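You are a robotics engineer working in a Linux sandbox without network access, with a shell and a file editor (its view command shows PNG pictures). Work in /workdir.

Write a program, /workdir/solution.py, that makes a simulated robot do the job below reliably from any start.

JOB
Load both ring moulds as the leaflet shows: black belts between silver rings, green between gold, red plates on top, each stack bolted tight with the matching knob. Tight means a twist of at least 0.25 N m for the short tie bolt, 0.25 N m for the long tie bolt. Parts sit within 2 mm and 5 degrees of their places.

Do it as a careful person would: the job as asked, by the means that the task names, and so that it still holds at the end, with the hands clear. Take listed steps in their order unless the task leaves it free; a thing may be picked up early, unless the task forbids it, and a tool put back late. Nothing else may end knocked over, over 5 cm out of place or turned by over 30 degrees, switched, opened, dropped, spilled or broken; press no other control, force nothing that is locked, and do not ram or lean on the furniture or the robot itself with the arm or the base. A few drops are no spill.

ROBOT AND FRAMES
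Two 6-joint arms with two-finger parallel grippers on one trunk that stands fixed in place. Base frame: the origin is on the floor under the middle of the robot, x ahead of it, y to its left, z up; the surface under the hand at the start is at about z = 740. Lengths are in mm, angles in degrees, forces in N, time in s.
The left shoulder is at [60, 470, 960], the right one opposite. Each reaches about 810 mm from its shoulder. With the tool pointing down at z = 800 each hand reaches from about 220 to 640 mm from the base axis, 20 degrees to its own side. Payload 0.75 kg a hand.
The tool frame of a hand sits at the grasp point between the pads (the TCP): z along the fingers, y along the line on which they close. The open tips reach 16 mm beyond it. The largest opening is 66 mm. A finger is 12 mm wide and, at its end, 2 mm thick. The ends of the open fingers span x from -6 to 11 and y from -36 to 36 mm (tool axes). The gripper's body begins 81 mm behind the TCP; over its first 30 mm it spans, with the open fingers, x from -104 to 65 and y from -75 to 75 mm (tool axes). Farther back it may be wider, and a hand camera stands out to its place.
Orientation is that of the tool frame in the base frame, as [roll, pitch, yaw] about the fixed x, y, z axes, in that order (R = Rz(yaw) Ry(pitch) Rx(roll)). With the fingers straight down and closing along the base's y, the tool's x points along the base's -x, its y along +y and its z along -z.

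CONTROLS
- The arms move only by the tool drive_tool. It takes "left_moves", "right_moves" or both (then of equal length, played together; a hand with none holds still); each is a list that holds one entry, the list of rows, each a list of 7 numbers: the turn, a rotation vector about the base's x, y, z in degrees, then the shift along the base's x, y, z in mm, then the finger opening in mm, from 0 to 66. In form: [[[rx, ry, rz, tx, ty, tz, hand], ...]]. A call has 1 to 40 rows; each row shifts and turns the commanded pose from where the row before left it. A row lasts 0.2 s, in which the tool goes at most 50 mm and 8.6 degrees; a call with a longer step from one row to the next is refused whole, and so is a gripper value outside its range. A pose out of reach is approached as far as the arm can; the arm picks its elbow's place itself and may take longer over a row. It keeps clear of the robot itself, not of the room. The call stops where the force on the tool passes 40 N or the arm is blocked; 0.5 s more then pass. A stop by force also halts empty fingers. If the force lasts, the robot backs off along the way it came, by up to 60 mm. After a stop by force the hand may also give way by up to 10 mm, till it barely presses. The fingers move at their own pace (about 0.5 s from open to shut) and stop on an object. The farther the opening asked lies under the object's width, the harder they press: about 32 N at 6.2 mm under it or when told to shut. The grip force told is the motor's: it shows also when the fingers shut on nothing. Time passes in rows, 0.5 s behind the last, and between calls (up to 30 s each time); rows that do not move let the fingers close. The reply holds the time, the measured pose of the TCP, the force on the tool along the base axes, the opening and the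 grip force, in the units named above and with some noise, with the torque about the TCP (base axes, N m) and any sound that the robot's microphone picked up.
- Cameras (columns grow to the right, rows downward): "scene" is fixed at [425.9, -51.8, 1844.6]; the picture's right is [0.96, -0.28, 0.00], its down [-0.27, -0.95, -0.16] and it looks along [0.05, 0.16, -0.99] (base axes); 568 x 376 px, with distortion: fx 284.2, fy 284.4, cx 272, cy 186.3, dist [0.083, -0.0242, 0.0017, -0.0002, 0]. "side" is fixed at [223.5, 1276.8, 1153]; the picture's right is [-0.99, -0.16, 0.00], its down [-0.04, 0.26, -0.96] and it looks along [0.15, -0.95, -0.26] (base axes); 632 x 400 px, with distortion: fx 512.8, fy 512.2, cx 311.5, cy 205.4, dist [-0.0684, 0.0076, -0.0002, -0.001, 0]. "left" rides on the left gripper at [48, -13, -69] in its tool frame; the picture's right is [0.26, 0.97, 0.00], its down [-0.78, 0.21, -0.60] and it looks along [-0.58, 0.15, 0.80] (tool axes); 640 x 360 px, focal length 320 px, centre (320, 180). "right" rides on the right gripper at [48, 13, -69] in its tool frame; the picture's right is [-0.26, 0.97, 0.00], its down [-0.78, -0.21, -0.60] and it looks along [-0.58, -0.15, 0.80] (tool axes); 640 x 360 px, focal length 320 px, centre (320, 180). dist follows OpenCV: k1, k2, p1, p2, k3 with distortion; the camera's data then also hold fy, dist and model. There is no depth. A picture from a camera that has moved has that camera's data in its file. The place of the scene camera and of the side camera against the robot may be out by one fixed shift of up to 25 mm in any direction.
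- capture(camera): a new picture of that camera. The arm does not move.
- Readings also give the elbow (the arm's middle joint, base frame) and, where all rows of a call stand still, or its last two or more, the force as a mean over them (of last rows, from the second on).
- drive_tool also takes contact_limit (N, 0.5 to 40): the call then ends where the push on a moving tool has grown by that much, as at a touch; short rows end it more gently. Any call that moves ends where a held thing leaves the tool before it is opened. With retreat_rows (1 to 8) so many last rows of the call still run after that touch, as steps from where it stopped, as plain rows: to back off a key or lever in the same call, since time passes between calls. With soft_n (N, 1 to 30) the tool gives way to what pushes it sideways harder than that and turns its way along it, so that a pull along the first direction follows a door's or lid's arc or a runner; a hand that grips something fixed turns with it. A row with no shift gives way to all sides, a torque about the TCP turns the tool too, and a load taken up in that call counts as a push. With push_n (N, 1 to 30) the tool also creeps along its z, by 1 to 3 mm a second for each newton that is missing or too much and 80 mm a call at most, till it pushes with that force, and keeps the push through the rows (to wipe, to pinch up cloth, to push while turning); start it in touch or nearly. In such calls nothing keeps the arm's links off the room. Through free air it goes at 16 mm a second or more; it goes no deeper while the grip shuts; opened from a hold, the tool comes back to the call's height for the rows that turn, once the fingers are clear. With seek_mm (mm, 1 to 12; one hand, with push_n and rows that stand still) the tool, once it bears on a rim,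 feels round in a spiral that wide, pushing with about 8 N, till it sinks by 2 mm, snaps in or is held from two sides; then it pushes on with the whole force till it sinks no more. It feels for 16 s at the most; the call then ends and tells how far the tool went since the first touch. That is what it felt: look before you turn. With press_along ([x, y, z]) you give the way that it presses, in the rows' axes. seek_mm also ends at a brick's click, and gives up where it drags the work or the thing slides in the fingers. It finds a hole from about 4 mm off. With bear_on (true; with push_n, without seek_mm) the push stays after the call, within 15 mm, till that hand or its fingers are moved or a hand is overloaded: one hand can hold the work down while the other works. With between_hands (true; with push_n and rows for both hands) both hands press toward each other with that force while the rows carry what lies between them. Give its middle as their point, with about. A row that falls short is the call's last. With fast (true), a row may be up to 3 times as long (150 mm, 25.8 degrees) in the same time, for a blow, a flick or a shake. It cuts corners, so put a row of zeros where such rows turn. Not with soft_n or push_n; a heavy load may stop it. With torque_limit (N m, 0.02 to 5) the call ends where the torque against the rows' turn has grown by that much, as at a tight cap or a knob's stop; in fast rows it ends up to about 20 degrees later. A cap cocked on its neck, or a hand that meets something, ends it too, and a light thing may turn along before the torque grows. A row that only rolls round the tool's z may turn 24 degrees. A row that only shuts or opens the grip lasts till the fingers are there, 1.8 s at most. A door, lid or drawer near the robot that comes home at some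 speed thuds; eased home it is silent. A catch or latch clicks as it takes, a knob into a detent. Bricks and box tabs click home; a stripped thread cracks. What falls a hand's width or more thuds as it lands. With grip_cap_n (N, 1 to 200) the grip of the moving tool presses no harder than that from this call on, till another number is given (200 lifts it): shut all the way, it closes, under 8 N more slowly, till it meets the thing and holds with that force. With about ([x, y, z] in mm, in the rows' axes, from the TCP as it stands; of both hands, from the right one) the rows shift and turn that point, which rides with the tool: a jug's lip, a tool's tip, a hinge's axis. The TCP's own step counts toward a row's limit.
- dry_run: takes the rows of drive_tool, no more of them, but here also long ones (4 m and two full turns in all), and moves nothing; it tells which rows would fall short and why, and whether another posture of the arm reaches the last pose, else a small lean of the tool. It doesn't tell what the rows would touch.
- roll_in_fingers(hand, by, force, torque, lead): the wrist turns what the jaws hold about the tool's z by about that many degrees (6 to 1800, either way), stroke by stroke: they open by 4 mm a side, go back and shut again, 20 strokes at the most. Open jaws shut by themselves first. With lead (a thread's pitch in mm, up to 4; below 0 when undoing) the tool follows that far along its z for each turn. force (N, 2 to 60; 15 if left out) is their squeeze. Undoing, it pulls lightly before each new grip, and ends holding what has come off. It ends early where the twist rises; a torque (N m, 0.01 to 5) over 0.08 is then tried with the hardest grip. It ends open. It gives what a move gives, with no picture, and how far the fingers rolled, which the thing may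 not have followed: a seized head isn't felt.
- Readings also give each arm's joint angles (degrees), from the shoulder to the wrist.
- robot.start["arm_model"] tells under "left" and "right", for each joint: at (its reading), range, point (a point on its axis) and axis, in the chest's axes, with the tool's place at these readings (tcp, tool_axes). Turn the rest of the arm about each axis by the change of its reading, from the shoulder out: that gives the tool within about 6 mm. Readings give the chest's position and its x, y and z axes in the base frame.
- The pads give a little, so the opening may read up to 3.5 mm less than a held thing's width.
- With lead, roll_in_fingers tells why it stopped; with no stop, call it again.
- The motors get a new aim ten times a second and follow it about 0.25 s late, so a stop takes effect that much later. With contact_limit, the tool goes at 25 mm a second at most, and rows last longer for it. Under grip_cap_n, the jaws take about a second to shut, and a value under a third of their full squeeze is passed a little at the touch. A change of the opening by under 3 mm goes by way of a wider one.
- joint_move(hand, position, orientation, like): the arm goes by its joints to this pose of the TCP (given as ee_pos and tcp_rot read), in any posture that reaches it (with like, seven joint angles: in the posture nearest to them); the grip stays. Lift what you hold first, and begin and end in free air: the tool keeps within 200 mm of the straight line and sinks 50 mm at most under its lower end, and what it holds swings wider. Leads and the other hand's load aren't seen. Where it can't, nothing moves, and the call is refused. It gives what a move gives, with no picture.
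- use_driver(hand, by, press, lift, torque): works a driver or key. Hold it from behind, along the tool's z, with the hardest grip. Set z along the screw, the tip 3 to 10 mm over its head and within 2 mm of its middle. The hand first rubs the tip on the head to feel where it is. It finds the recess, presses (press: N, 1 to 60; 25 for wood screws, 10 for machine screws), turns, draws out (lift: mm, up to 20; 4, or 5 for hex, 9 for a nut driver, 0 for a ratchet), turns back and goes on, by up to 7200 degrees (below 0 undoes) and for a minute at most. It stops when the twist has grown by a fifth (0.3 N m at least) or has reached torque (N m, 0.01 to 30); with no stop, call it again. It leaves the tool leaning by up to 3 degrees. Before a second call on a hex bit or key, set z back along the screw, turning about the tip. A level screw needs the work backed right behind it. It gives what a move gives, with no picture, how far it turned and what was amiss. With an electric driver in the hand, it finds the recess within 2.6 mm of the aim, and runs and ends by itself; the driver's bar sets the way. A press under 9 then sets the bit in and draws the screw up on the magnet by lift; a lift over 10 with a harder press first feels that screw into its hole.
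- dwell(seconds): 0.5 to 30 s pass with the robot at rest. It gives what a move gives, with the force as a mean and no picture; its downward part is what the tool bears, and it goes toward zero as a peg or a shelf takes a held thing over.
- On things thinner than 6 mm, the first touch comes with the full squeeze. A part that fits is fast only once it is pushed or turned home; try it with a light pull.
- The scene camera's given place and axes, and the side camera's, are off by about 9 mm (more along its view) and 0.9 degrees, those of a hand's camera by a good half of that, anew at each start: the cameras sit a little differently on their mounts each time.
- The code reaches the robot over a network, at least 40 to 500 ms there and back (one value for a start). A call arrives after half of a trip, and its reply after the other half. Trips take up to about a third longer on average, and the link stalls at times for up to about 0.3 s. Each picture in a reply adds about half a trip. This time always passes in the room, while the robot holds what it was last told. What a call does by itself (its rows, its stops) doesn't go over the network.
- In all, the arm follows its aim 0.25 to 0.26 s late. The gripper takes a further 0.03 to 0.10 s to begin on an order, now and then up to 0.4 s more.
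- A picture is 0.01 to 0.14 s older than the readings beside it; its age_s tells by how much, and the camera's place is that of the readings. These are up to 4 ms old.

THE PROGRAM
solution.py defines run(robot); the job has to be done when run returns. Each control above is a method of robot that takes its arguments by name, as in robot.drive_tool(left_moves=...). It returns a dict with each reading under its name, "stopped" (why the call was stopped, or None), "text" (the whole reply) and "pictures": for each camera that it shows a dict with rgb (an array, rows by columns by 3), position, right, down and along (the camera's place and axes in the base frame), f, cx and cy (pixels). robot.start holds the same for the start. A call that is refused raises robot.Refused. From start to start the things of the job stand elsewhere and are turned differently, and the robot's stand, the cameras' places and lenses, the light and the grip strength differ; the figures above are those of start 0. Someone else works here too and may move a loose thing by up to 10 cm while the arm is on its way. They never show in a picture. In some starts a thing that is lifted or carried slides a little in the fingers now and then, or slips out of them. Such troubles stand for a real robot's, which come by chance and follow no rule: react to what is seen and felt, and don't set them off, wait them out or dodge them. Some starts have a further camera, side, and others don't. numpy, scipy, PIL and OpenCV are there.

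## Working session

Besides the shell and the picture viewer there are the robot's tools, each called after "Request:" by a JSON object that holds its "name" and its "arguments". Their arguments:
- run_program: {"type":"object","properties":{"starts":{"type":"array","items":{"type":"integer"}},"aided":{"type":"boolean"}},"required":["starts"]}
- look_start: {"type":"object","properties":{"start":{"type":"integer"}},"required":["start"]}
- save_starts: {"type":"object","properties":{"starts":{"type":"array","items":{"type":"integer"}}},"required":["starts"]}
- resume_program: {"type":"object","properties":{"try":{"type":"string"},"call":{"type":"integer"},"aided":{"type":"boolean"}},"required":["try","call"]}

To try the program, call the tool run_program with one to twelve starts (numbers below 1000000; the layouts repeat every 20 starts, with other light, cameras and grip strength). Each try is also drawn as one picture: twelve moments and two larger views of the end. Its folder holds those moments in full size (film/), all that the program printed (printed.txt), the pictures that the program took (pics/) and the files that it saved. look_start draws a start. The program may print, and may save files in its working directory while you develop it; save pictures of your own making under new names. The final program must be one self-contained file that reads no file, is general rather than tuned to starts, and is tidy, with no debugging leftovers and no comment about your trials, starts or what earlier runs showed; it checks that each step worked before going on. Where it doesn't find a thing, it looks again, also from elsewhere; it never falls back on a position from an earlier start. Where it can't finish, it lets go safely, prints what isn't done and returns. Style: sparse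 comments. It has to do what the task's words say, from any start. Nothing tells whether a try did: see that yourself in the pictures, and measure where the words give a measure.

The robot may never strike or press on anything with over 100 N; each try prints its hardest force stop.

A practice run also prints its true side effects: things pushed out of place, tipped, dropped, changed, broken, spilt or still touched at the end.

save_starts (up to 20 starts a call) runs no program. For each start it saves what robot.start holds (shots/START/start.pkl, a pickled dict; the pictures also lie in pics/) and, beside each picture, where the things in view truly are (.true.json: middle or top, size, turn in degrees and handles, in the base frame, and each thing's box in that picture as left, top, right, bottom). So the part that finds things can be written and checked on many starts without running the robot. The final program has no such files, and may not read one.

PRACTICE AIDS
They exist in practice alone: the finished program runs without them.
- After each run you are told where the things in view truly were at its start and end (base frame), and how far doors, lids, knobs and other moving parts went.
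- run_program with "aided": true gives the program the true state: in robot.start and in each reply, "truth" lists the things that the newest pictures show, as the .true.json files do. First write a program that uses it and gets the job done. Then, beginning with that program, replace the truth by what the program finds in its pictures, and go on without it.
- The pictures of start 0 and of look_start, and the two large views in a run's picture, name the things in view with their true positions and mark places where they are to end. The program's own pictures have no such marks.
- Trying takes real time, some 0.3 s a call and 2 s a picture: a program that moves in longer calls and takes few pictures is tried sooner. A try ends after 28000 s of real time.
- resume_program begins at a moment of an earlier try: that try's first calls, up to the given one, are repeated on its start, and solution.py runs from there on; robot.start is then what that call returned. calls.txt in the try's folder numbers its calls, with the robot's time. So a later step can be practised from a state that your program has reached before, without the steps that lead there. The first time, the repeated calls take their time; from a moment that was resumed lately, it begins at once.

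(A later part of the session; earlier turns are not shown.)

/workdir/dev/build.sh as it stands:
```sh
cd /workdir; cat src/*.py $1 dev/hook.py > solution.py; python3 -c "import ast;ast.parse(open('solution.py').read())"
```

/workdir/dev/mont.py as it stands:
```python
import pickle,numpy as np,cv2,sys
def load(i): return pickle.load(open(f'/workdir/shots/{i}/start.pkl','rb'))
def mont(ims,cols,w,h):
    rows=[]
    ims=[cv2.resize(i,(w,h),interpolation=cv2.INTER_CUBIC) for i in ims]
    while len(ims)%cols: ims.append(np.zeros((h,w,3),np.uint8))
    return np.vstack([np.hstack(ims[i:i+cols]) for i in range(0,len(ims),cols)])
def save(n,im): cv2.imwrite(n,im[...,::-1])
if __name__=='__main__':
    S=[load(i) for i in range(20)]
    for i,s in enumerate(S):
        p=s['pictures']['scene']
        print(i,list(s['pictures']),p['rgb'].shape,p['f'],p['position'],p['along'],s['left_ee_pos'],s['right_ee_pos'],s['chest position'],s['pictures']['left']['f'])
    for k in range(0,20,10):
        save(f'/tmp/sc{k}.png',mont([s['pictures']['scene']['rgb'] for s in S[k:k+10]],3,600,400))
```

```bash
cd /workdir
cat dev/w.py; cat dev/lib.py; ls runs/027_start1 runs/027_start1/film; ls runs/027_start1/pics | grep -c scene
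```

```text
# w.py cols scale opts run:ids ...
from lib import *
ims=[];o=sys.argv[3]
for t in sys.argv[4:]:
    r,ids=t.split(':');V=log(r.replace('_','_start'))['views']
    for a in ids.split(','):
        a=a.split('-')
        for i in range(int(a[0]),int(a[-1])+1):
            e=V[i];box=None
            if 'c' in o:
                c=np.median(e['fits'][0]['at'],0).astype(int);x=np.clip(c[0]-130,0,380);y=np.clip(c[1]-85,0,190);box=(x,y,x+260,y+170)
            ims.append(overlay(cv2.imdecode(e['jpg'],1),[] if 'n' in o else [f['at'] for f in e['fits'][-1:]],f"{r} {i} {e['tag']} "+' '.join(f"{f['score']:.2f}" for f in e['fits'][:4]),float(sys.argv[2]),box))
sheet(ims,int(sys.argv[1]))
import sys,glob,pickle;sys.path.insert(0,'/workdir/dev')
from mont import load,mont,save
def dbg(*a): print(*a)
TAG=['']
for _f in sorted(glob.glob('/workdir/src/*.py')): exec(compile(open(_f).read(),_f,'exec'))
np.set_printoptions(precision=2,suppress=True,linewidth=200)
class Fake:
    def __init__(s,i=0): s.start=load(i)
    def capture(s,camera): return s.start
def log(r): return pickle.load(open(glob.glob(f'/workdir/runs/{r}')[0]+'/log.pkl','rb'))
_fk=Fake()
def view(e):
    a=Arm(_fk,e['hand']);a.q,a.gap,a.mount,a.skew=e['q'],e['gap'],e['mount'],e['skew']
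    return View(dict(rgb=cv2.imdecode(e['jpg'],1),f=320,cx=320,cy=180),a)
def overlay(rgb,sets,text='',sc=1,box=None):
    x0,y0,x1,y1=box or (0,0,640,360)
    im=cv2.resize(rgb[y0:y1,x0:x1],None,fx=sc,fy=sc,interpolation=cv2.INTER_CUBIC if sc>=1 else cv2.INTER_AREA)
    for U,c in zip(sets,[(255,0,255),(0,255,255),(255,255,0),(255,0,0),(0,255,0)]*9):
        for u in U: cv2.circle(im,tuple(np.clip(np.round((u-[x0,y0]+.5)*sc-.5),-9,9999).astype(int).tolist()),1 if sc>1.5 or len(U)<20 else 0,c,-1)
    im=im[::-1,::-1].copy();cv2.putText(im,text,(3,12),0,.4,(255,255,0),1);return im
def sheet(ims,cols): save('/tmp/a.png',mont(ims,cols,ims[0].shape[1],ims[0].shape[0]))
runs/027_start1:
calls.txt
dbg.txt
film
film.png
log.pkl
pics
printed.txt
solution.py

runs/027_start1/film:
00_0s.png
01_80s.png
02_150s.png
03_219s.png
04_436s.png
05_616s.png
06_825s.png
07_1114s.png
08_1472s.png
09_1682s.png
10_1863s.png
11_2116s.png
38
```

```bash
cd /workdir; cat > /tmp/s.py <<'E'
import cv2,glob,numpy as np
ims=[]
for s in (1,8,10,15):
    f=sorted(glob.glob(f'runs/027_start{s}/pics/*scene*.png'))[-1]
    im=cv2.imread(f);h,w=im.shape[:2]
    im=im[max(0,h//2-150):h//2+170,w//2-130:w//2+130]
    im=cv2.resize(im,(520,640),interpolation=cv2.INTER_CUBIC);cv2.putText(im,str(s),(5,20),0,.7,(0,255,255),2);ims.append(im)
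cv2.imwrite('/tmp/a.png',np.vstack([np.hstack(ims[:2]),np.hstack(ims[2:])]))
E
python3 /tmp/s.py
```

```text
(no output)
```

View /tmp/a.png

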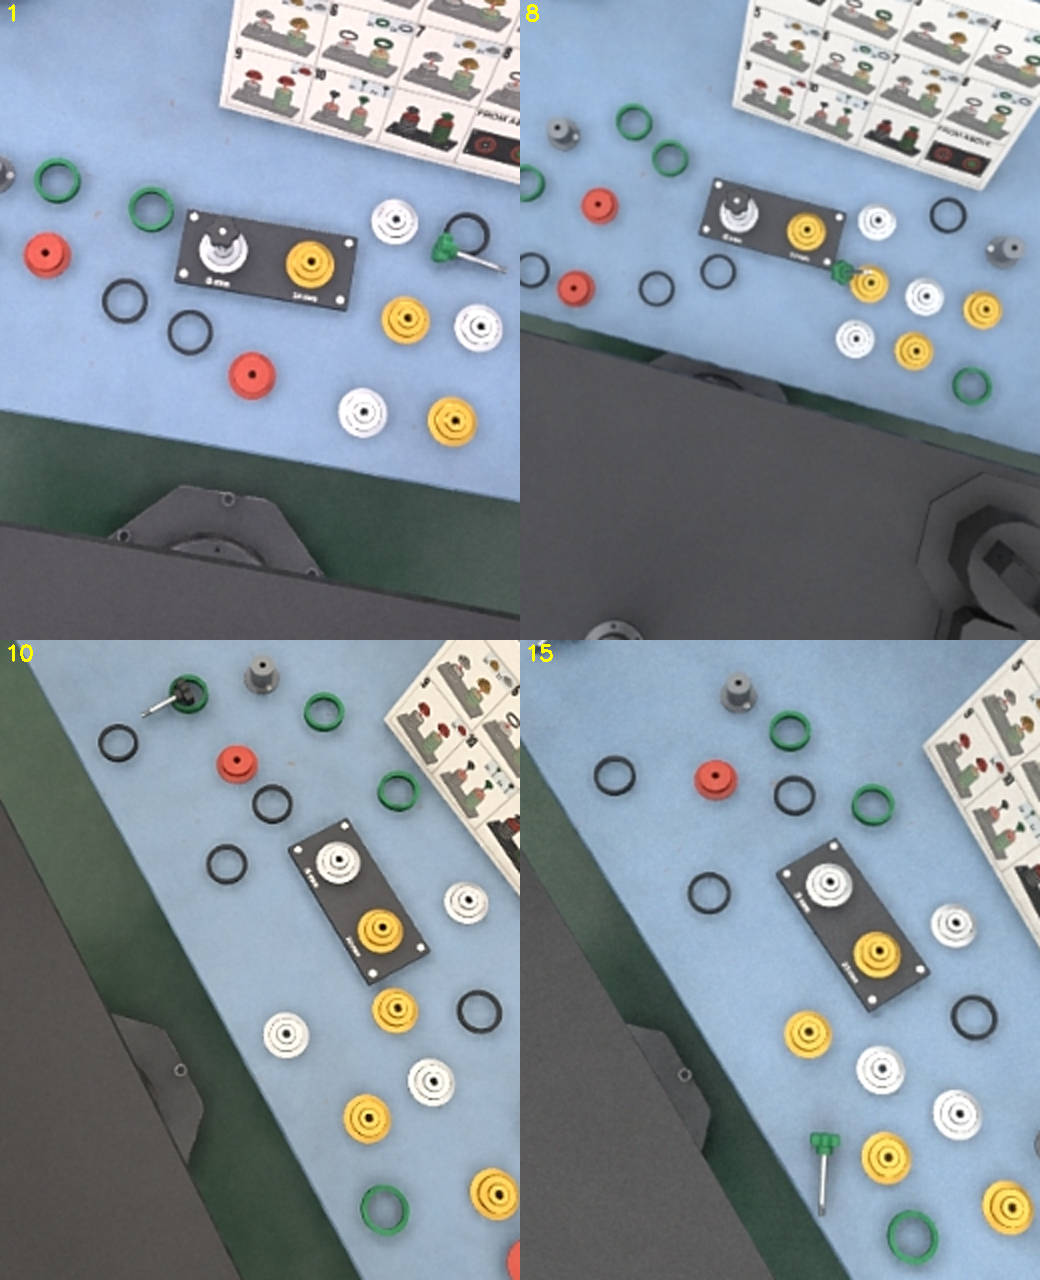

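```bash
cd /workdir; sed -i 's/^P_PART,P_BOLT,MAXB=.*/P_PART,P_BOLT,MAXB=0.12,0.5,1/' dev/inject.py; sh dev/build.sh dev/inject.py
```

```text
(no output)
```

Request:
{"name": "run_program", "arguments": {"starts": [2,5,6,7,8,10,12,14,15,16,17,18], "aided": true}}

```text
start 2: the program ran to its end; ended at 2171 s after 1204 calls; force stops 0; side effects: none; picture: runs/028_start2/film.png
truly, at the start (base frame, mm): narrow raw belt middle [389.0, 383.0, 744.0], turned -120.0 degrees; narrow mould ring middle [375.0, -148.0, 749.0], turned -91.0 degrees; narrow raw belt middle [609.0, -273.0, 744.0], turned -77.0 degrees; narrow mould ring middle [485.0, -260.0, 749.0], turned -85.0 degrees; narrow raw belt middle [422.0, 73.0, 744.0], turned -87.0 degrees; narrow mould ring middle [590.0, -182.0, 749.0], turned -91.0 degrees; narrow raw belt middle [488.0, 190.0, 744.0], turned -104.0 degrees; closing plate middle [505.0, 277.0, 749.0], turned -105.0 degrees; wide raw belt middle [583.0, 161.0, 746.0], turned -81.0 degrees; wide mould ring middle [516.0, -351.0, 752.0], turned -83.0 degrees; wide raw belt middle [500.0, 384.0, 746.0], turned -100.0 degrees; wide mould ring middle [371.0, -269.0, 752.0], turned -87.0 degrees; wide raw belt middle [378.0, -378.0, 746.0], turned -116.0 degrees; wide mould ring middle [501.0, -164.0, 752.0], turned -86.0 degrees; wide raw belt middle [589.0, 287.0, 746.0], turned -90.0 degrees; closing plate middle [396.0, 255.0, 749.0], turned -96.0 degrees
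truly, at the end (base frame, mm): narrow raw belt middle [540.0, 55.0, 766.0], turned -145.0 degrees; narrow mould ring middle [540.0, 55.0, 778.0], turned -68.0 degrees; narrow raw belt middle [540.0, 55.0, 804.0], turned -25.0 degrees; narrow mould ring middle [540.0, 55.0, 790.0], turned -42.0 degrees; narrow raw belt middle [540.0, 55.0, 779.0], turned -79.0 degrees; narrow mould ring middle [540.0, 54.0, 803.0], turned -53.0 degrees; narrow raw belt middle [540.0, 54.0, 791.0], turned -109.0 degrees; closing plate middle [540.0, -54.0, 835.0], turned -151.0 degrees; wide raw belt middle [540.0, -54.0, 804.0], turned -116.0 degrees; wide mould ring middle [540.0, -54.0, 821.0], turned -53.0 degrees; wide raw belt middle [540.0, -54.0, 786.0], turned -151.0 degrees; wide mould ring middle [540.0, -55.0, 785.0], turned -72.0 degrees; wide raw belt middle [540.0, -55.0, 769.0], turned -86.0 degrees; wide mould ring middle [540.0, -54.0, 803.0], turned -74.0 degrees; wide raw belt middle [540.0, -54.0, 821.0], turned -146.0 degrees; closing plate middle [540.0, 55.0, 815.0], turned -107.0 degrees
Both moulds are loaded and bolted.

start 5: the program ran to its end; ended at 2299 s after 1064 calls; force stops 0; side effects: rm wide belt0 on the floor; picture: runs/028_start5/film.png
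truly, at the start (base frame, mm): narrow raw belt middle [369.0, 293.0, 744.0], turned -53.0 degrees; narrow mould ring middle [368.0, -177.0, 749.0], turned -112.0 degrees; narrow raw belt middle [619.0, -390.0, 744.0], turned -80.0 degrees; narrow mould ring middle [475.0, -368.0, 749.0], turned -90.0 degrees; narrow raw belt middle [354.0, 77.0, 744.0], turned -80.0 degrees; narrow mould ring middle [606.0, -268.0, 749.0], turned -138.0 degrees; narrow raw belt middle [469.0, 82.0, 744.0], turned -83.0 degrees; closing plate middle [499.0, 179.0, 749.0], turned -82.0 degrees; wide raw belt middle [610.0, 58.0, 746.0], turned -114.0 degrees; wide mould ring middle [509.0, -466.0, 752.0], turned 159.0 degrees; wide raw belt middle [522.0, 299.0, 746.0], turned -87.0 degrees; wide mould ring middle [379.0, -370.0, 752.0], turned -102.0 degrees; wide raw belt middle [408.0, -471.0, 746.0], turned -67.0 degrees; wide mould ring middle [503.0, -272.0, 752.0], turned -124.0 degrees; wide raw belt middle [589.0, 153.0, 746.0], turned -92.0 degrees; closing plate middle [380.0, 166.0, 749.0], turned -94.0 degrees
truly, at the end (base frame, mm): narrow raw belt middle [540.0, -45.0, 779.0], turned -66.0 degrees; narrow mould ring middle [540.0, -45.0, 778.0], turned -94.0 degrees; narrow raw belt middle [539.0, -45.0, 792.0], turned 0.0 degrees; narrow mould ring middle [539.0, -45.0, 790.0], turned -43.0 degrees; narrow raw belt middle [540.0, -45.0, 766.0], turned -71.0 degrees; narrow mould ring middle [539.0, -45.0, 803.0], turned -96.0 degrees; narrow raw belt middle [539.0, -45.0, 804.0], turned -88.0 degrees; closing plate middle [499.0, 179.0, 749.0], turned -82.0 degrees; wide raw belt middle [-1261.0, -471.0, 29.0], turned 7.0 degrees; wide mould ring middle [541.0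, -155.0, 821.0], turned -171.0 degrees; wide raw belt middle [540.0, -155.0, 786.0], turned -149.0 degrees; wide mould ring middle [540.0, -155.0, 785.0], turned -112.0 degrees; wide raw belt middle [540.0, -155.0, 769.0], turned -39.0 degrees; wide mould ring middle [540.0, -155.0, 803.0], turned -117.0 degrees; wide raw belt middle [540.0, -155.0, 804.0], turned -135.0 degrees; closing plate middle [380.0, 166.0, 749.0], turned -94.0 degrees
Stopped: no green belt could be seated. Not done: green belt on the gold mould, red plate on the silver mould, red plate on the gold mould, short tie bolt on the silver mould, long tie bolt on the gold mould

start 6: the program ran to its end; ended at 1879 s after 945 calls; force stops 0; side effects: none; picture: runs/028_start6/film.png
truly, at the start (base frame, mm): narrow raw belt middle [330.0, 392.0, 744.0], turned -75.0 degrees; narrow mould ring middle [346.0, -106.0, 749.0], turned -163.0 degrees; narrow raw belt middle [620.0, -236.0, 744.0], turned -76.0 degrees; narrow mould ring middle [430.0, -231.0, 749.0], turned -78.0 degrees; narrow raw belt middle [337.0, 157.0, 744.0], turned -107.0 degrees; narrow mould ring middle [598.0, -126.0, 749.0], turned -99.0 degrees; narrow raw belt middle [428.0, 204.0, 744.0], turned -75.0 degrees; closing plate middle [440.0, 312.0, 749.0], turned -97.0 degrees; wide raw belt middle [540.0, 239.0, 746.0], turned -100.0 degrees; wide mould ring middle [430.0, -340.0, 752.0], turned -95.0 degrees; wide raw belt middle [436.0, 448.0, 746.0], turned -63.0 degrees; wide mould ring middle [335.0, -229.0, 752.0], turned 178.0 degrees; wide raw belt middle [310.0, -352.0, 746.0], turned -19.0 degrees; wide mould ring middle [442.0, -140.0, 752.0], turned -87.0 degrees; wide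 raw belt middle [547.0, 338.0, 746.0], turned -75.0 degrees; closing plate middle [312.0, 312.0, 749.0], turned -89.0 degrees
truly, at the end (base frame, mm): narrow raw belt middle [490.0, 105.0, 766.0], turned -91.0 degrees; narrow mould ring middle [490.0, 105.0, 778.0], turned -140.0 degrees; narrow raw belt middle [491.0, 104.0, 804.0], turned 9.0 degrees; narrow mould ring middle [491.0, 104.0, 790.0], turned -36.0 degrees; narrow raw belt middle [490.0, 104.0, 779.0], turned -90.0 degrees; narrow mould ring middle [491.0, 104.0, 803.0], turned -55.0 degrees; narrow raw belt middle [491.0, 104.0, 791.0], turned 86.0 degrees; closing plate middle [490.0, -4.0, 835.0], turned -141.0 degrees; wide raw belt middle [490.0, -4.0, 804.0], turned -144.0 degrees; wide mould ring middle [490.0, -4.0, 803.0], turned -67.0 degrees; wide raw belt middle [490.0, -5.0, 786.0], turned -123.0 degrees; wide mould ring middle [490.0, -5.0, 785.0], turned -175.0 degrees; wide raw belt middle [490.0, -5.0, 769.0], turned -1.0 degrees; wide mould ring middle [490.0, -4.0, 821.0], turned -79.0 degrees; wide raw belt middle [490.0, -4.0, 822.0], turned -128.0 degrees; closing plate middle [491.0, 104.0, 815.0], turned -95.0 degrees
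Stopped: the long tie bolt could not be screwed down. Not done: long tie bolt on the gold mould

start 7: the program ran to its end; ended at 2442 s after 1167 calls; force stops 0; side effects: none; picture: runs/028_start7/film.png
truly, at the start (base frame, mm): narrow raw belt middle [329.0, 401.0, 744.0], turned -61.0 degrees; narrow mould ring middle [357.0, -106.0, 749.0], turned -99.0 degrees; narrow raw belt middle [617.0, -228.0, 744.0], turned -67.0 degrees; narrow mould ring middle [452.0, -180.0, 749.0], turned -101.0 degrees; narrow raw belt middle [350.0, 160.0, 744.0], turned -71.0 degrees; narrow mould ring middle [540.0, -137.0, 749.0], turned -105.0 degrees; narrow raw belt middle [485.0, 223.0, 744.0], turned -90.0 degrees; closing plate middle [437.0, 315.0, 749.0], turned -96.0 degrees; wide raw belt middle [614.0, 169.0, 746.0], turned -70.0 degrees; wide mould ring middle [441.0, -352.0, 752.0], turned 60.0 degrees; wide raw belt middle [429.0, 416.0, 746.0], turned -87.0 degrees; wide mould ring middle [354.0, -218.0, 752.0], turned -110.0 degrees; wide raw belt middle [354.0, -328.0, 746.0], turned -92.0 degrees; wide mould ring middle [345.0, 13.0, 752.0], turned -61.0 degrees; wide raw belt middle [604.0, 310.0, 746.0], turned -76.0 degrees; closing plate middle [339.0, 293.0, 749.0], turned -88.0 degrees
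truly, at the end (base frame, mm): narrow raw belt middle [490.0, 105.0, 766.0], turned -85.0 degrees; narrow mould ring middle [490.0, 105.0, 778.0], turned -75.0 degrees; narrow raw belt middle [489.0, 105.0, 804.0], turned -5.0 degrees; narrow mould ring middle [489.0, 105.0, 803.0], turned -66.0 degrees; narrow raw belt middle [489.0, 105.0, 779.0], turned -59.0 degrees; narrow mould ring middle [489.0, 105.0, 790.0], turned -69.0 degrees; narrow raw belt middle [489.0, 105.0, 791.0], turned -95.0 degrees; closing plate middle [490.0, -5.0, 835.0], turned -139.0 degrees; wide raw belt middle [490.0, -5.0, 821.0], turned -97.0 degrees; wide mould ring middle [490.0, -5.0, 821.0], turned 91.0 degrees; wide raw belt middle [490.0, -5.0, 786.0], turned -151.0 degrees; wide mould ring middle [490.0, -5.0, 803.0], turned -103.0 degrees; wide raw belt middle [490.0, -5.0, 769.0], turned -73.0 degrees; wide mould ring middle [490.0, -5.0, 785.0], turned -71.0 degrees; wide raw belt middle [490.0, -5.0, 804.0], turned -146.0 degrees; closing plate middle [490.0, 105.0, 815.0], turned -99.0 degrees
Both moulds are loaded and bolted.

start 8: the program ran to its end; ended at 3065 s after 1174 calls; force stops 0; side effects: none; picture: runs/028_start8/film.png
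truly, at the start (base frame, mm): narrow raw belt middle [268.0, 299.0, 744.0], turned -85.0 degrees; narrow mould ring middle [298.0, -224.0, 749.0], turned -107.0 degrees; narrow raw belt middle [526.0, -315.0, 744.0], turned -3.0 degrees; narrow mould ring middle [391.0, -312.0, 749.0], turned -90.0 degrees; narrow raw belt middle [344.0, 13.0, 744.0], turned -91.0 degrees; narrow mould ring middle [488.0, -210.0, 749.0], turned -79.0 degrees; narrow raw belt middle [292.0, 100.0, 744.0], turned -56.0 degrees; closing plate middle [396.0, 224.0, 749.0], turned -108.0 degrees; wide raw belt middle [494.0, 105.0, 746.0], turned -114.0 degrees; wide mould ring middle [395.0, -403.0, 752.0], turned -82.0 degrees; wide raw belt middle [399.0, 346.0, 746.0], turned -73.0 degrees; wide mould ring middle [304.0, -316.0, 752.0], turned -90.0 degrees; wide raw belt middle [276.0, -415.0, 746.0], turned 125.0 degrees; wide mould ring middle [388.0, -223.0, 752.0], turned -106.0 degrees; wide raw belt middle [541.0, 208.0, 746.0], turned 138.0 degrees; closing plate middle [258.0, 223.0, 749.0], turned -91.0 degrees
truly, at the end (base frame, mm): narrow raw belt middle [440.0, 5.0, 779.0], turned -85.0 degrees; narrow mould ring middle [440.0, 5.0, 778.0], turned -44.0 degrees; narrow raw belt middle [439.0, 5.0, 804.0], turned 86.0 degrees; narrow mould ring middle [439.0, 5.0, 790.0], turned -43.0 degrees; narrow raw belt middle [439.0, 5.0, 792.0], turned -76.0 degrees; narrow mould ring middle [439.0, 5.0, 803.0], turned -40.0 degrees; narrow raw belt middle [440.0, 5.0, 766.0], turned -39.0 degrees; closing plate middle [396.0, 224.0, 749.0], turned -108.0 degrees; wide raw belt middle [440.0, -105.0, 786.0], turned -156.0 degrees; wide mould ring middle [441.0, -104.0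, 821.0], turned -55.0 degrees; wide raw belt middle [440.0, -105.0, 769.0], turned -127.0 degrees; wide mould ring middle [440.0, -105.0, 785.0], turned -80.0 degrees; wide raw belt middle [574.0, -412.0, 746.0], turned 111.0 degrees; wide mould ring middle [440.0, -104.0, 803.0], turned -100.0 degrees; wide raw belt middle [441.0, -105.0, 804.0], turned 58.0 degrees; closing plate middle [258.0, 223.0, 749.0], turned -91.0 degrees
Stopped: no green belt could be seated. Not done: green belt on the gold mould, red plate on the silver mould, red plate on the gold mould, short tie bolt on the silver mould, long tie bolt on the gold mould

start 10: the program ran to its end; ended at 2642 s after 1318 calls; force stops 0; side effects: none; picture: runs/028_start10/film.png
truly, at the start (base frame, mm): narrow raw belt middle [359.0, 368.0, 744.0], turned -63.0 degrees; narrow mould ring middle [363.0, -115.0, 749.0], turned -121.0 degrees; narrow raw belt middle [609.0, -195.0, 744.0], turned -92.0 degrees; narrow mould ring middle [497.0, -255.0, 749.0], turned -97.0 degrees; narrow raw belt middle [408.0, 131.0, 744.0], turned -60.0 degrees; narrow mould ring middle [667.0, -74.0, 749.0], turned -89.0 degrees; narrow raw belt middle [508.0, 179.0, 744.0], turned -91.0 degrees; closing plate middle [493.0, 257.0, 749.0], turned -81.0 degrees; wide raw belt middle [635.0, 159.0, 746.0], turned -60.0 degrees; wide mould ring middle [492.0, -404.0, 752.0], turned -62.0 degrees; wide raw belt middle [484.0, 387.0, 746.0], turned -99.0 degrees; wide mould ring middle [401.0, -255.0, 752.0], turned -84.0 degrees; wide raw belt middle [364.0, -357.0, 746.0], turned -53.0 degrees; wide mould ring middle [505.0, -155.0, 752.0], turned -95.0 degrees; wide raw belt middle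 [643.0, 268.0, 746.0], turned -172.0 degrees; closing plate middle [409.0, 274.0, 749.0], turned -81.0 degrees
truly, at the end (base frame, mm): narrow raw belt middle [540.0, 55.0, 766.0], turned -81.0 degrees; narrow mould ring middle [540.0, 55.0, 778.0], turned -99.0 degrees; narrow raw belt middle [540.0, 55.0, 804.0], turned -57.0 degrees; narrow mould ring middle [540.0, 55.0, 790.0], turned -61.0 degrees; narrow raw belt middle [540.0, 55.0, 779.0], turned -56.0 degrees; narrow mould ring middle [540.0, 55.0, 803.0], turned -58.0 degrees; narrow raw belt middle [540.0, 55.0, 791.0], turned -95.0 degrees; closing plate middle [540.0, -55.0, 835.0], turned -123.0 degrees; wide raw belt middle [540.0, -54.0, 804.0], turned -90.0 degrees; wide mould ring middle [540.0, -54.0, 803.0], turned -22.0 degrees; wide raw belt middle [540.0, -54.0, 786.0], turned -149.0 degrees; wide mould ring middle [540.0, -55.0, 785.0], turned -69.0 degrees; wide raw belt middle [540.0, -55.0, 769.0], turned -30.0 degrees; wide mould ring middle [541.0, -54.0, 821.0], turned -86.0 degrees; wide raw belt middle [540.0, -54.0, 821.0], turned 145.0 degrees; closing plate middle [540.0, 55.0, 815.0], turned -93.0 degrees
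Both moulds are loaded and bolted.

start 12: the program ran to its end; ended at 2404 s after 1322 calls; force stops 0; side effects: none; picture: runs/028_start12/film.png
truly, at the start (base frame, mm): narrow raw belt middle [337.0, 355.0, 744.0], turned 118.0 degrees; narrow mould ring middle [322.0, -184.0, 749.0], turned -81.0 degrees; narrow raw belt middle [534.0, -223.0, 744.0], turned -62.0 degrees; narrow mould ring middle [445.0, -246.0, 749.0], turned -97.0 degrees; narrow raw belt middle [369.0, 124.0, 744.0], turned -76.0 degrees; narrow mould ring middle [589.0, -103.0, 749.0], turned -86.0 degrees; narrow raw belt middle [462.0, 172.0, 744.0], turned -93.0 degrees; closing plate middle [442.0, 262.0, 749.0], turned -79.0 degrees; wide raw belt middle [566.0, 159.0, 746.0], turned -87.0 degrees; wide mould ring middle [453.0, -388.0, 752.0], turned -102.0 degrees; wide raw belt middle [468.0, 388.0, 746.0], turned -122.0 degrees; wide mould ring middle [347.0, -268.0, 752.0], turned -87.0 degrees; wide raw belt middle [322.0, -363.0, 746.0], turned -98.0 degrees; wide mould ring middle [338.0, -74.0, 752.0], turned -110.0 degrees; wide raw belt middle [603.0, 276.0, 746.0], turned -97.0 degrees; closing plate middle [330.0, 262.0, 749.0], turned -84.0 degrees
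truly, at the end (base frame, mm): narrow raw belt middle [491.0, 54.0, 804.0], turned 87.0 degrees; narrow mould ring middle [490.0, 55.0, 778.0], turned -60.0 degrees; narrow raw belt middle [490.0, 54.0, 779.0], turned -22.0 degrees; narrow mould ring middle [491.0, 54.0, 790.0], turned -58.0 degrees; narrow raw belt middle [490.0, 55.0, 766.0], turned -65.0 degrees; narrow mould ring middle [491.0, 54.0, 803.0], turned -50.0 degrees; narrow raw belt middle [491.0, 54.0, 791.0], turned -74.0 degrees; closing plate middle [490.0, -55.0, 835.0], turned -118.0 degrees; wide raw belt middle [490.0, -55.0, 804.0], turned -123.0 degrees; wide mould ring middle [490.0, -55.0, 821.0], turned -72.0 degrees; wide raw belt middle [490.0, -55.0, 786.0], turned -19.0 degrees; wide mould ring middle [490.0, -55.0, 803.0], turned -75.0 degrees; wide raw belt middle [490.0, -55.0, 769.0], turned -80.0 degrees; wide mould ring middle [490.0, -55.0, 785.0], turned -125.0 degrees; wide raw belt middle [490.0, -55.0, 821.0], turned -73.0 degrees; closing plate middle [490.0, 54.0, 815.0], turned -87.0 degrees
Both moulds are loaded and bolted.

start 14: the program ran to its end; ended at 2286 s after 1235 calls; force stops 0; side effects: none; picture: runs/028_start14/film.png
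truly, at the start (base frame, mm): narrow raw belt middle [359.0, 380.0, 744.0], turned -63.0 degrees; narrow mould ring middle [319.0, -160.0, 749.0], turned -104.0 degrees; narrow raw belt middle [646.0, -217.0, 744.0], turned -88.0 degrees; narrow mould ring middle [420.0, -273.0, 749.0], turned -133.0 degrees; narrow raw belt middle [350.0, 98.0, 744.0], turned -110.0 degrees; narrow mould ring middle [537.0, -169.0, 749.0], turned -98.0 degrees; narrow raw belt middle [457.0, 167.0, 744.0], turned -62.0 degrees; closing plate middle [440.0, 268.0, 749.0], turned -145.0 degrees; wide raw belt middle [549.0, 177.0, 746.0], turned -95.0 degrees; wide mould ring middle [460.0, -418.0, 752.0], turned 160.0 degrees; wide raw belt middle [459.0, 385.0, 746.0], turned 79.0 degrees; wide mould ring middle [325.0, -259.0, 752.0], turned -81.0 degrees; wide raw belt middle [316.0, -353.0, 746.0], turned -86.0 degrees; wide mould ring middle [452.0, -161.0, 752.0], turned -89.0 degrees; wide raw belt middle [542.0, 284.0, 746.0], turned -87.0 degrees; closing plate middle [327.0, 270.0, 749.0], turned -103.0 degrees
truly, at the end (base frame, mm): narrow raw belt middle [490.0, 55.0, 766.0], turned -86.0 degrees; narrow mould ring middle [490.0, 55.0, 778.0], turned -87.0 degrees; narrow raw belt middle [490.0, 55.0, 804.0], turned -47.0 degrees; narrow mould ring middle [490.0, 55.0, 790.0], turned -94.0 degrees; narrow raw belt middle [490.0, 55.0, 779.0], turned -89.0 degrees; narrow mould ring middle [490.0, 54.0, 803.0], turned -64.0 degrees; narrow raw belt middle [490.0, 54.0, 791.0], turned -62.0 degrees; closing plate middle [490.0, -54.0, 835.0], turned 176.0 degrees; wide raw belt middle [490.0, -54.0, 821.0], turned -139.0 degrees; wide mould ring middle [490.0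, -54.0, 821.0], turned -160.0 degrees; wide raw belt middle [490.0, -55.0, 786.0], turned 26.0 degrees; wide mould ring middle [490.0, -55.0, 785.0], turned -71.0 degrees; wide raw belt middle [490.0, -55.0, 769.0], turned -4.0 degrees; wide mould ring middle [490.0, -55.0, 803.0], turned -84.0 degrees; wide raw belt middle [490.0, -54.0, 804.0], turned -147.0 degrees; closing plate middle [489.0, 55.0, 815.0], turned -109.0 degrees
Both moulds are loaded and bolted.

start 15: the program ran to its end; ended at 2091 s after 1104 calls; force stops 0; side effects: none; picture: runs/028_start15/film.png
truly, at the start (base frame, mm): narrow raw belt middle [333.0, 295.0, 744.0], turned -92.0 degrees; narrow mould ring middle [414.0, -227.0, 749.0], turned -82.0 degrees; narrow raw belt middle [552.0, -234.0, 744.0], turned -67.0 degrees; narrow mould ring middle [462.0, -319.0, 749.0], turned 87.0 degrees; narrow raw belt middle [355.0, 83.0, 744.0], turned -101.0 degrees; narrow mould ring middle [601.0, -123.0, 749.0], turned -108.0 degrees; narrow raw belt middle [526.0, 142.0, 744.0], turned -14.0 degrees; closing plate middle [447.0, 218.0, 749.0], turned -90.0 degrees; wide raw belt middle [608.0, 73.0, 746.0], turned -93.0 degrees; wide mould ring middle [449.0, -435.0, 752.0], turned -109.0 degrees; wide raw belt middle [460.0, 338.0, 746.0], turned -95.0 degrees; wide mould ring middle [360.0, -315.0, 752.0], turned -110.0 degrees; wide raw belt middle [336.0, -403.0, 746.0], turned -104.0 degrees; wide mould ring middle [362.0, -142.0, 752.0], turned -84.0 degrees; wide raw belt middle [573.0, 226.0, 746.0], turned 98.0 degrees; closing plate middle [321.0, 212.0, 749.0], turned -80.0 degrees
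truly, at the end (base frame, mm): narrow raw belt middle [490.0, 5.0, 766.0], turned -99.0 degrees; narrow mould ring middle [490.0, 5.0, 778.0], turned -50.0 degrees; narrow raw belt middle [491.0, 5.0, 804.0], turned -42.0 degrees; narrow mould ring middle [491.0, 5.0, 790.0], turned 132.0 degrees; narrow raw belt middle [491.0, 5.0, 779.0], turned -88.0 degrees; narrow mould ring middle [491.0, 5.0, 803.0], turned -75.0 degrees; narrow raw belt middle [491.0, 5.0, 791.0], turned -21.0 degrees; closing plate middle [489.0, -105.0, 835.0], turned -122.0 degrees; wide raw belt middle [489.0, -105.0, 822.0], turned -130.0 degrees; wide mould ring middle [489.0, -105.0, 821.0], turned -67.0 degrees; wide raw belt middle [490.0, -105.0, 786.0], turned -153.0 degrees; wide mould ring middle [490.0, -105.0, 785.0], turned -92.0 degrees; wide raw belt middle [490.0, -105.0, 769.0], turned -77.0 degrees; wide mould ring middle [489.0, -105.0, 803.0], turned -86.0 degrees; wide raw belt middle [489.0, -105.0, 804.0], turned 30.0 degrees; closing plate middle [491.0, 5.0, 815.0], turned -79.0 degrees
Both moulds are loaded and bolted.

start 16: the program ran to its end; ended at 2060 s after 1021 calls; force stops 0; side effects: none; picture: runs/028_start16/film.png
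truly, at the start (base frame, mm): narrow raw belt middle [408.0, 437.0, 744.0], turned -58.0 degrees; narrow mould ring middle [397.0, -20.0, 749.0], turned -64.0 degrees; narrow raw belt middle [580.0, -241.0, 744.0], turned -92.0 degrees; narrow mould ring middle [489.0, -216.0, 749.0], turned -95.0 degrees; narrow raw belt middle [365.0, 173.0, 744.0], turned -124.0 degrees; narrow mould ring middle [594.0, -129.0, 749.0], turned -96.0 degrees; narrow raw belt middle [498.0, 212.0, 744.0], turned -87.0 degrees; closing plate middle [502.0, 300.0, 749.0], turned -87.0 degrees; wide raw belt middle [592.0, 217.0, 746.0], turned -78.0 degrees; wide mould ring middle [494.0, -317.0, 752.0], turned -81.0 degrees; wide raw belt middle [499.0, 415.0, 746.0], turned -112.0 degrees; wide mould ring middle [370.0, -226.0, 752.0], turned -77.0 degrees; wide raw belt middle [393.0, -339.0, 746.0], turned -89.0 degrees; wide mould ring middle [502.0, -122.0, 752.0], turned -178.0 degrees; wide raw belt middle [666.0, 311.0, 746.0], turned -63.0 degrees; closing plate middle [408.0, 322.0, 749.0], turned -116.0 degrees
truly, at the end (base frame, mm): narrow raw belt middle [540.0, 104.0, 779.0], turned -86.0 degrees; narrow mould ring middle [540.0, 104.0, 778.0], turned -45.0 degrees; narrow raw belt middle [540.0, 104.0, 804.0], turned -27.0 degrees; narrow mould ring middle [540.0, 104.0, 790.0], turned -51.0 degrees; narrow raw belt middle [540.0, 105.0, 766.0], turned -118.0 degrees; narrow mould ring middle [541.0, 104.0, 803.0], turned -53.0 degrees; narrow raw belt middle [541.0, 104.0, 791.0], turned -85.0 degrees; closing plate middle [540.0, -6.0, 835.0], turned -130.0 degrees; wide raw belt middle [540.0, -5.0, 804.0], turned -114.0 degrees; wide mould ring middle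 [540.0, -5.0, 803.0], turned -58.0 degrees; wide raw belt middle [540.0, -5.0, 786.0], turned -164.0 degrees; wide mould ring middle [540.0, -5.0, 785.0], turned -73.0 degrees; wide raw belt middle [540.0, -5.0, 769.0], turned -73.0 degrees; wide mould ring middle [540.0, -5.0, 821.0], turned -174.0 degrees; wide raw belt middle [540.0, -5.0, 821.0], turned -114.0 degrees; closing plate middle [540.0, 104.0, 815.0], turned -132.0 degrees
Both moulds are loaded and bolted.

start 17: the program ran to its end; ended at 2666 s after 1192 calls; force stops 0; side effects: none; picture: runs/028_start17/film.png
truly, at the start (base frame, mm): narrow raw belt middle [495.0, 385.0, 744.0], turned -64.0 degrees; narrow mould ring middle [408.0, -100.0, 749.0], turned -56.0 degrees; narrow raw belt middle [721.0, -291.0, 744.0], turned -119.0 degrees; narrow mould ring middle [504.0, -317.0, 749.0], turned -82.0 degrees; narrow raw belt middle [395.0, 85.0, 744.0], turned -68.0 degrees; narrow mould ring middle [597.0, -208.0, 749.0], turned -89.0 degrees; narrow raw belt middle [485.0, 119.0, 744.0], turned -94.0 degrees; closing plate middle [487.0, 211.0, 749.0], turned -89.0 degrees; wide raw belt middle [587.0, 127.0, 746.0], turned -72.0 degrees; wide mould ring middle [504.0, -405.0, 752.0], turned -111.0 degrees; wide raw belt middle [482.0, 295.0, 746.0], turned -106.0 degrees; wide mould ring middle [403.0, -325.0, 752.0], turned -115.0 degrees; wide raw belt middle [409.0, -454.0, 746.0], turned 43.0 degrees; wide mould ring middle [484.0, -228.0, 752.0], turned -89.0 degrees; wide raw belt middle [601.0, 229.0, 746.0], turned -45.0 degrees; closing plate middle [405.0, 200.0, 749.0], turned -88.0 degrees
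truly, at the end (base frame, mm): narrow raw belt middle [541.0, 5.0, 791.0], turned -95.0 degrees; narrow mould ring middle [540.0, 5.0, 778.0], turned -42.0 degrees; narrow raw belt middle [541.0, 5.0, 804.0], turned -69.0 degrees; narrow mould ring middle [540.0, 5.0, 790.0], turned -39.0 degrees; narrow raw belt middle [540.0, 5.0, 766.0], turned -62.0 degrees; narrow mould ring middle [541.0, 5.0, 803.0], turned -52.0 degrees; narrow raw belt middle [540.0, 5.0, 779.0], turned -116.0 degrees; closing plate middle [540.0, -104.0, 835.0], turned -132.0 degrees; wide raw belt middle [540.0, -105.0, 786.0], turned -109.0 degrees; wide mould ring middle [540.0, -105.0, 821.0], turned -85.0 degrees; wide raw belt middle [540.0, -105.0, 769.0], turned -164.0 degrees; wide mould ring middle [540.0, -105.0, 785.0], turned -105.0 degrees; wide raw belt middle [540.0, -104.0, 822.0], turned 46.0 degrees; wide mould ring middle [540.0, -105.0, 803.0], turned -84.0 degrees; wide raw belt middle [540.0, -105.0, 804.0], turned -101.0 degrees; closing plate middle [541.0, 5.0, 815.0], turned -98.0 degrees
Stopped: the long tie bolt could not be screwed down. Not done: long tie bolt on the gold mould

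start 18: the program ran to its end; ended at 1841 s after 1083 calls; force stops 0; side effects: none; picture: runs/028_start18/film.png
truly, at the start (base frame, mm): narrow raw belt middle [431.0, 432.0, 744.0], turned -4.0 degrees; narrow mould ring middle [387.0, -111.0, 749.0], turned -115.0 degrees; narrow raw belt middle [581.0, -190.0, 744.0], turned -109.0 degrees; narrow mould ring middle [492.0, -189.0, 749.0], turned -83.0 degrees; narrow raw belt middle [397.0, 194.0, 744.0], turned -86.0 degrees; narrow mould ring middle [600.0, -101.0, 749.0], turned -78.0 degrees; narrow raw belt middle [497.0, 205.0, 744.0], turned -84.0 degrees; closing plate middle [498.0, 306.0, 749.0], turned -96.0 degrees; wide raw belt middle [585.0, 207.0, 746.0], turned -103.0 degrees; wide mould ring middle [497.0, -325.0, 752.0], turned 146.0 degrees; wide raw belt middle [514.0, 422.0, 746.0], turned -80.0 degrees; wide mould ring middle [388.0, -208.0, 752.0], turned -91.0 degrees; wide raw belt middle [395.0, -287.0, 746.0], turned -82.0 degrees; wide mould ring middle [502.0, -106.0, 752.0], turned -91.0 degrees; wide raw belt middle [576.0, 320.0, 746.0], turned -93.0 degrees; closing plate middle [364.0, 330.0, 749.0], turned -83.0 degrees
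truly, at the end (base frame, mm): narrow raw belt middle [540.0, 105.0, 779.0], turned -33.0 degrees; narrow mould ring middle [540.0, 105.0, 778.0], turned -90.0 degrees; narrow raw belt middle [540.0, 105.0, 804.0], turned -57.0 degrees; narrow mould ring middle [540.0, 105.0, 790.0], turned -44.0 degrees; narrow raw belt middle [540.0, 105.0, 766.0], turned -85.0 degrees; narrow mould ring middle [540.0, 105.0, 803.0], turned -42.0 degrees; narrow raw belt middle [540.0, 105.0, 791.0], turned 90.0 degrees; closing plate middle [541.0, -5.0, 835.0], turned -140.0 degrees; wide raw belt middle [541.0, -5.0, 821.0], turned -140.0 degrees; wide mould ring middle [541.0, -5.0, 803.0], turned 176.0 degrees; wide raw belt middle [540.0, -5.0, 786.0], turned -134.0 degrees; wide mould ring middle [540.0, -5.0, 785.0], turned -82.0 degrees; wide raw belt middle [540.0, -5.0, 769.0], turned -64.0 degrees; wide mould ring middle [541.0, -5.0, 821.0], turned -84.0 degrees; wide raw belt middle [541.0, -5.0, 804.0], turned -147.0 degrees; closing plate middle [540.0, 105.0, 815.0], turned -100.0 degrees
Both moulds are loaded and bolted.
```

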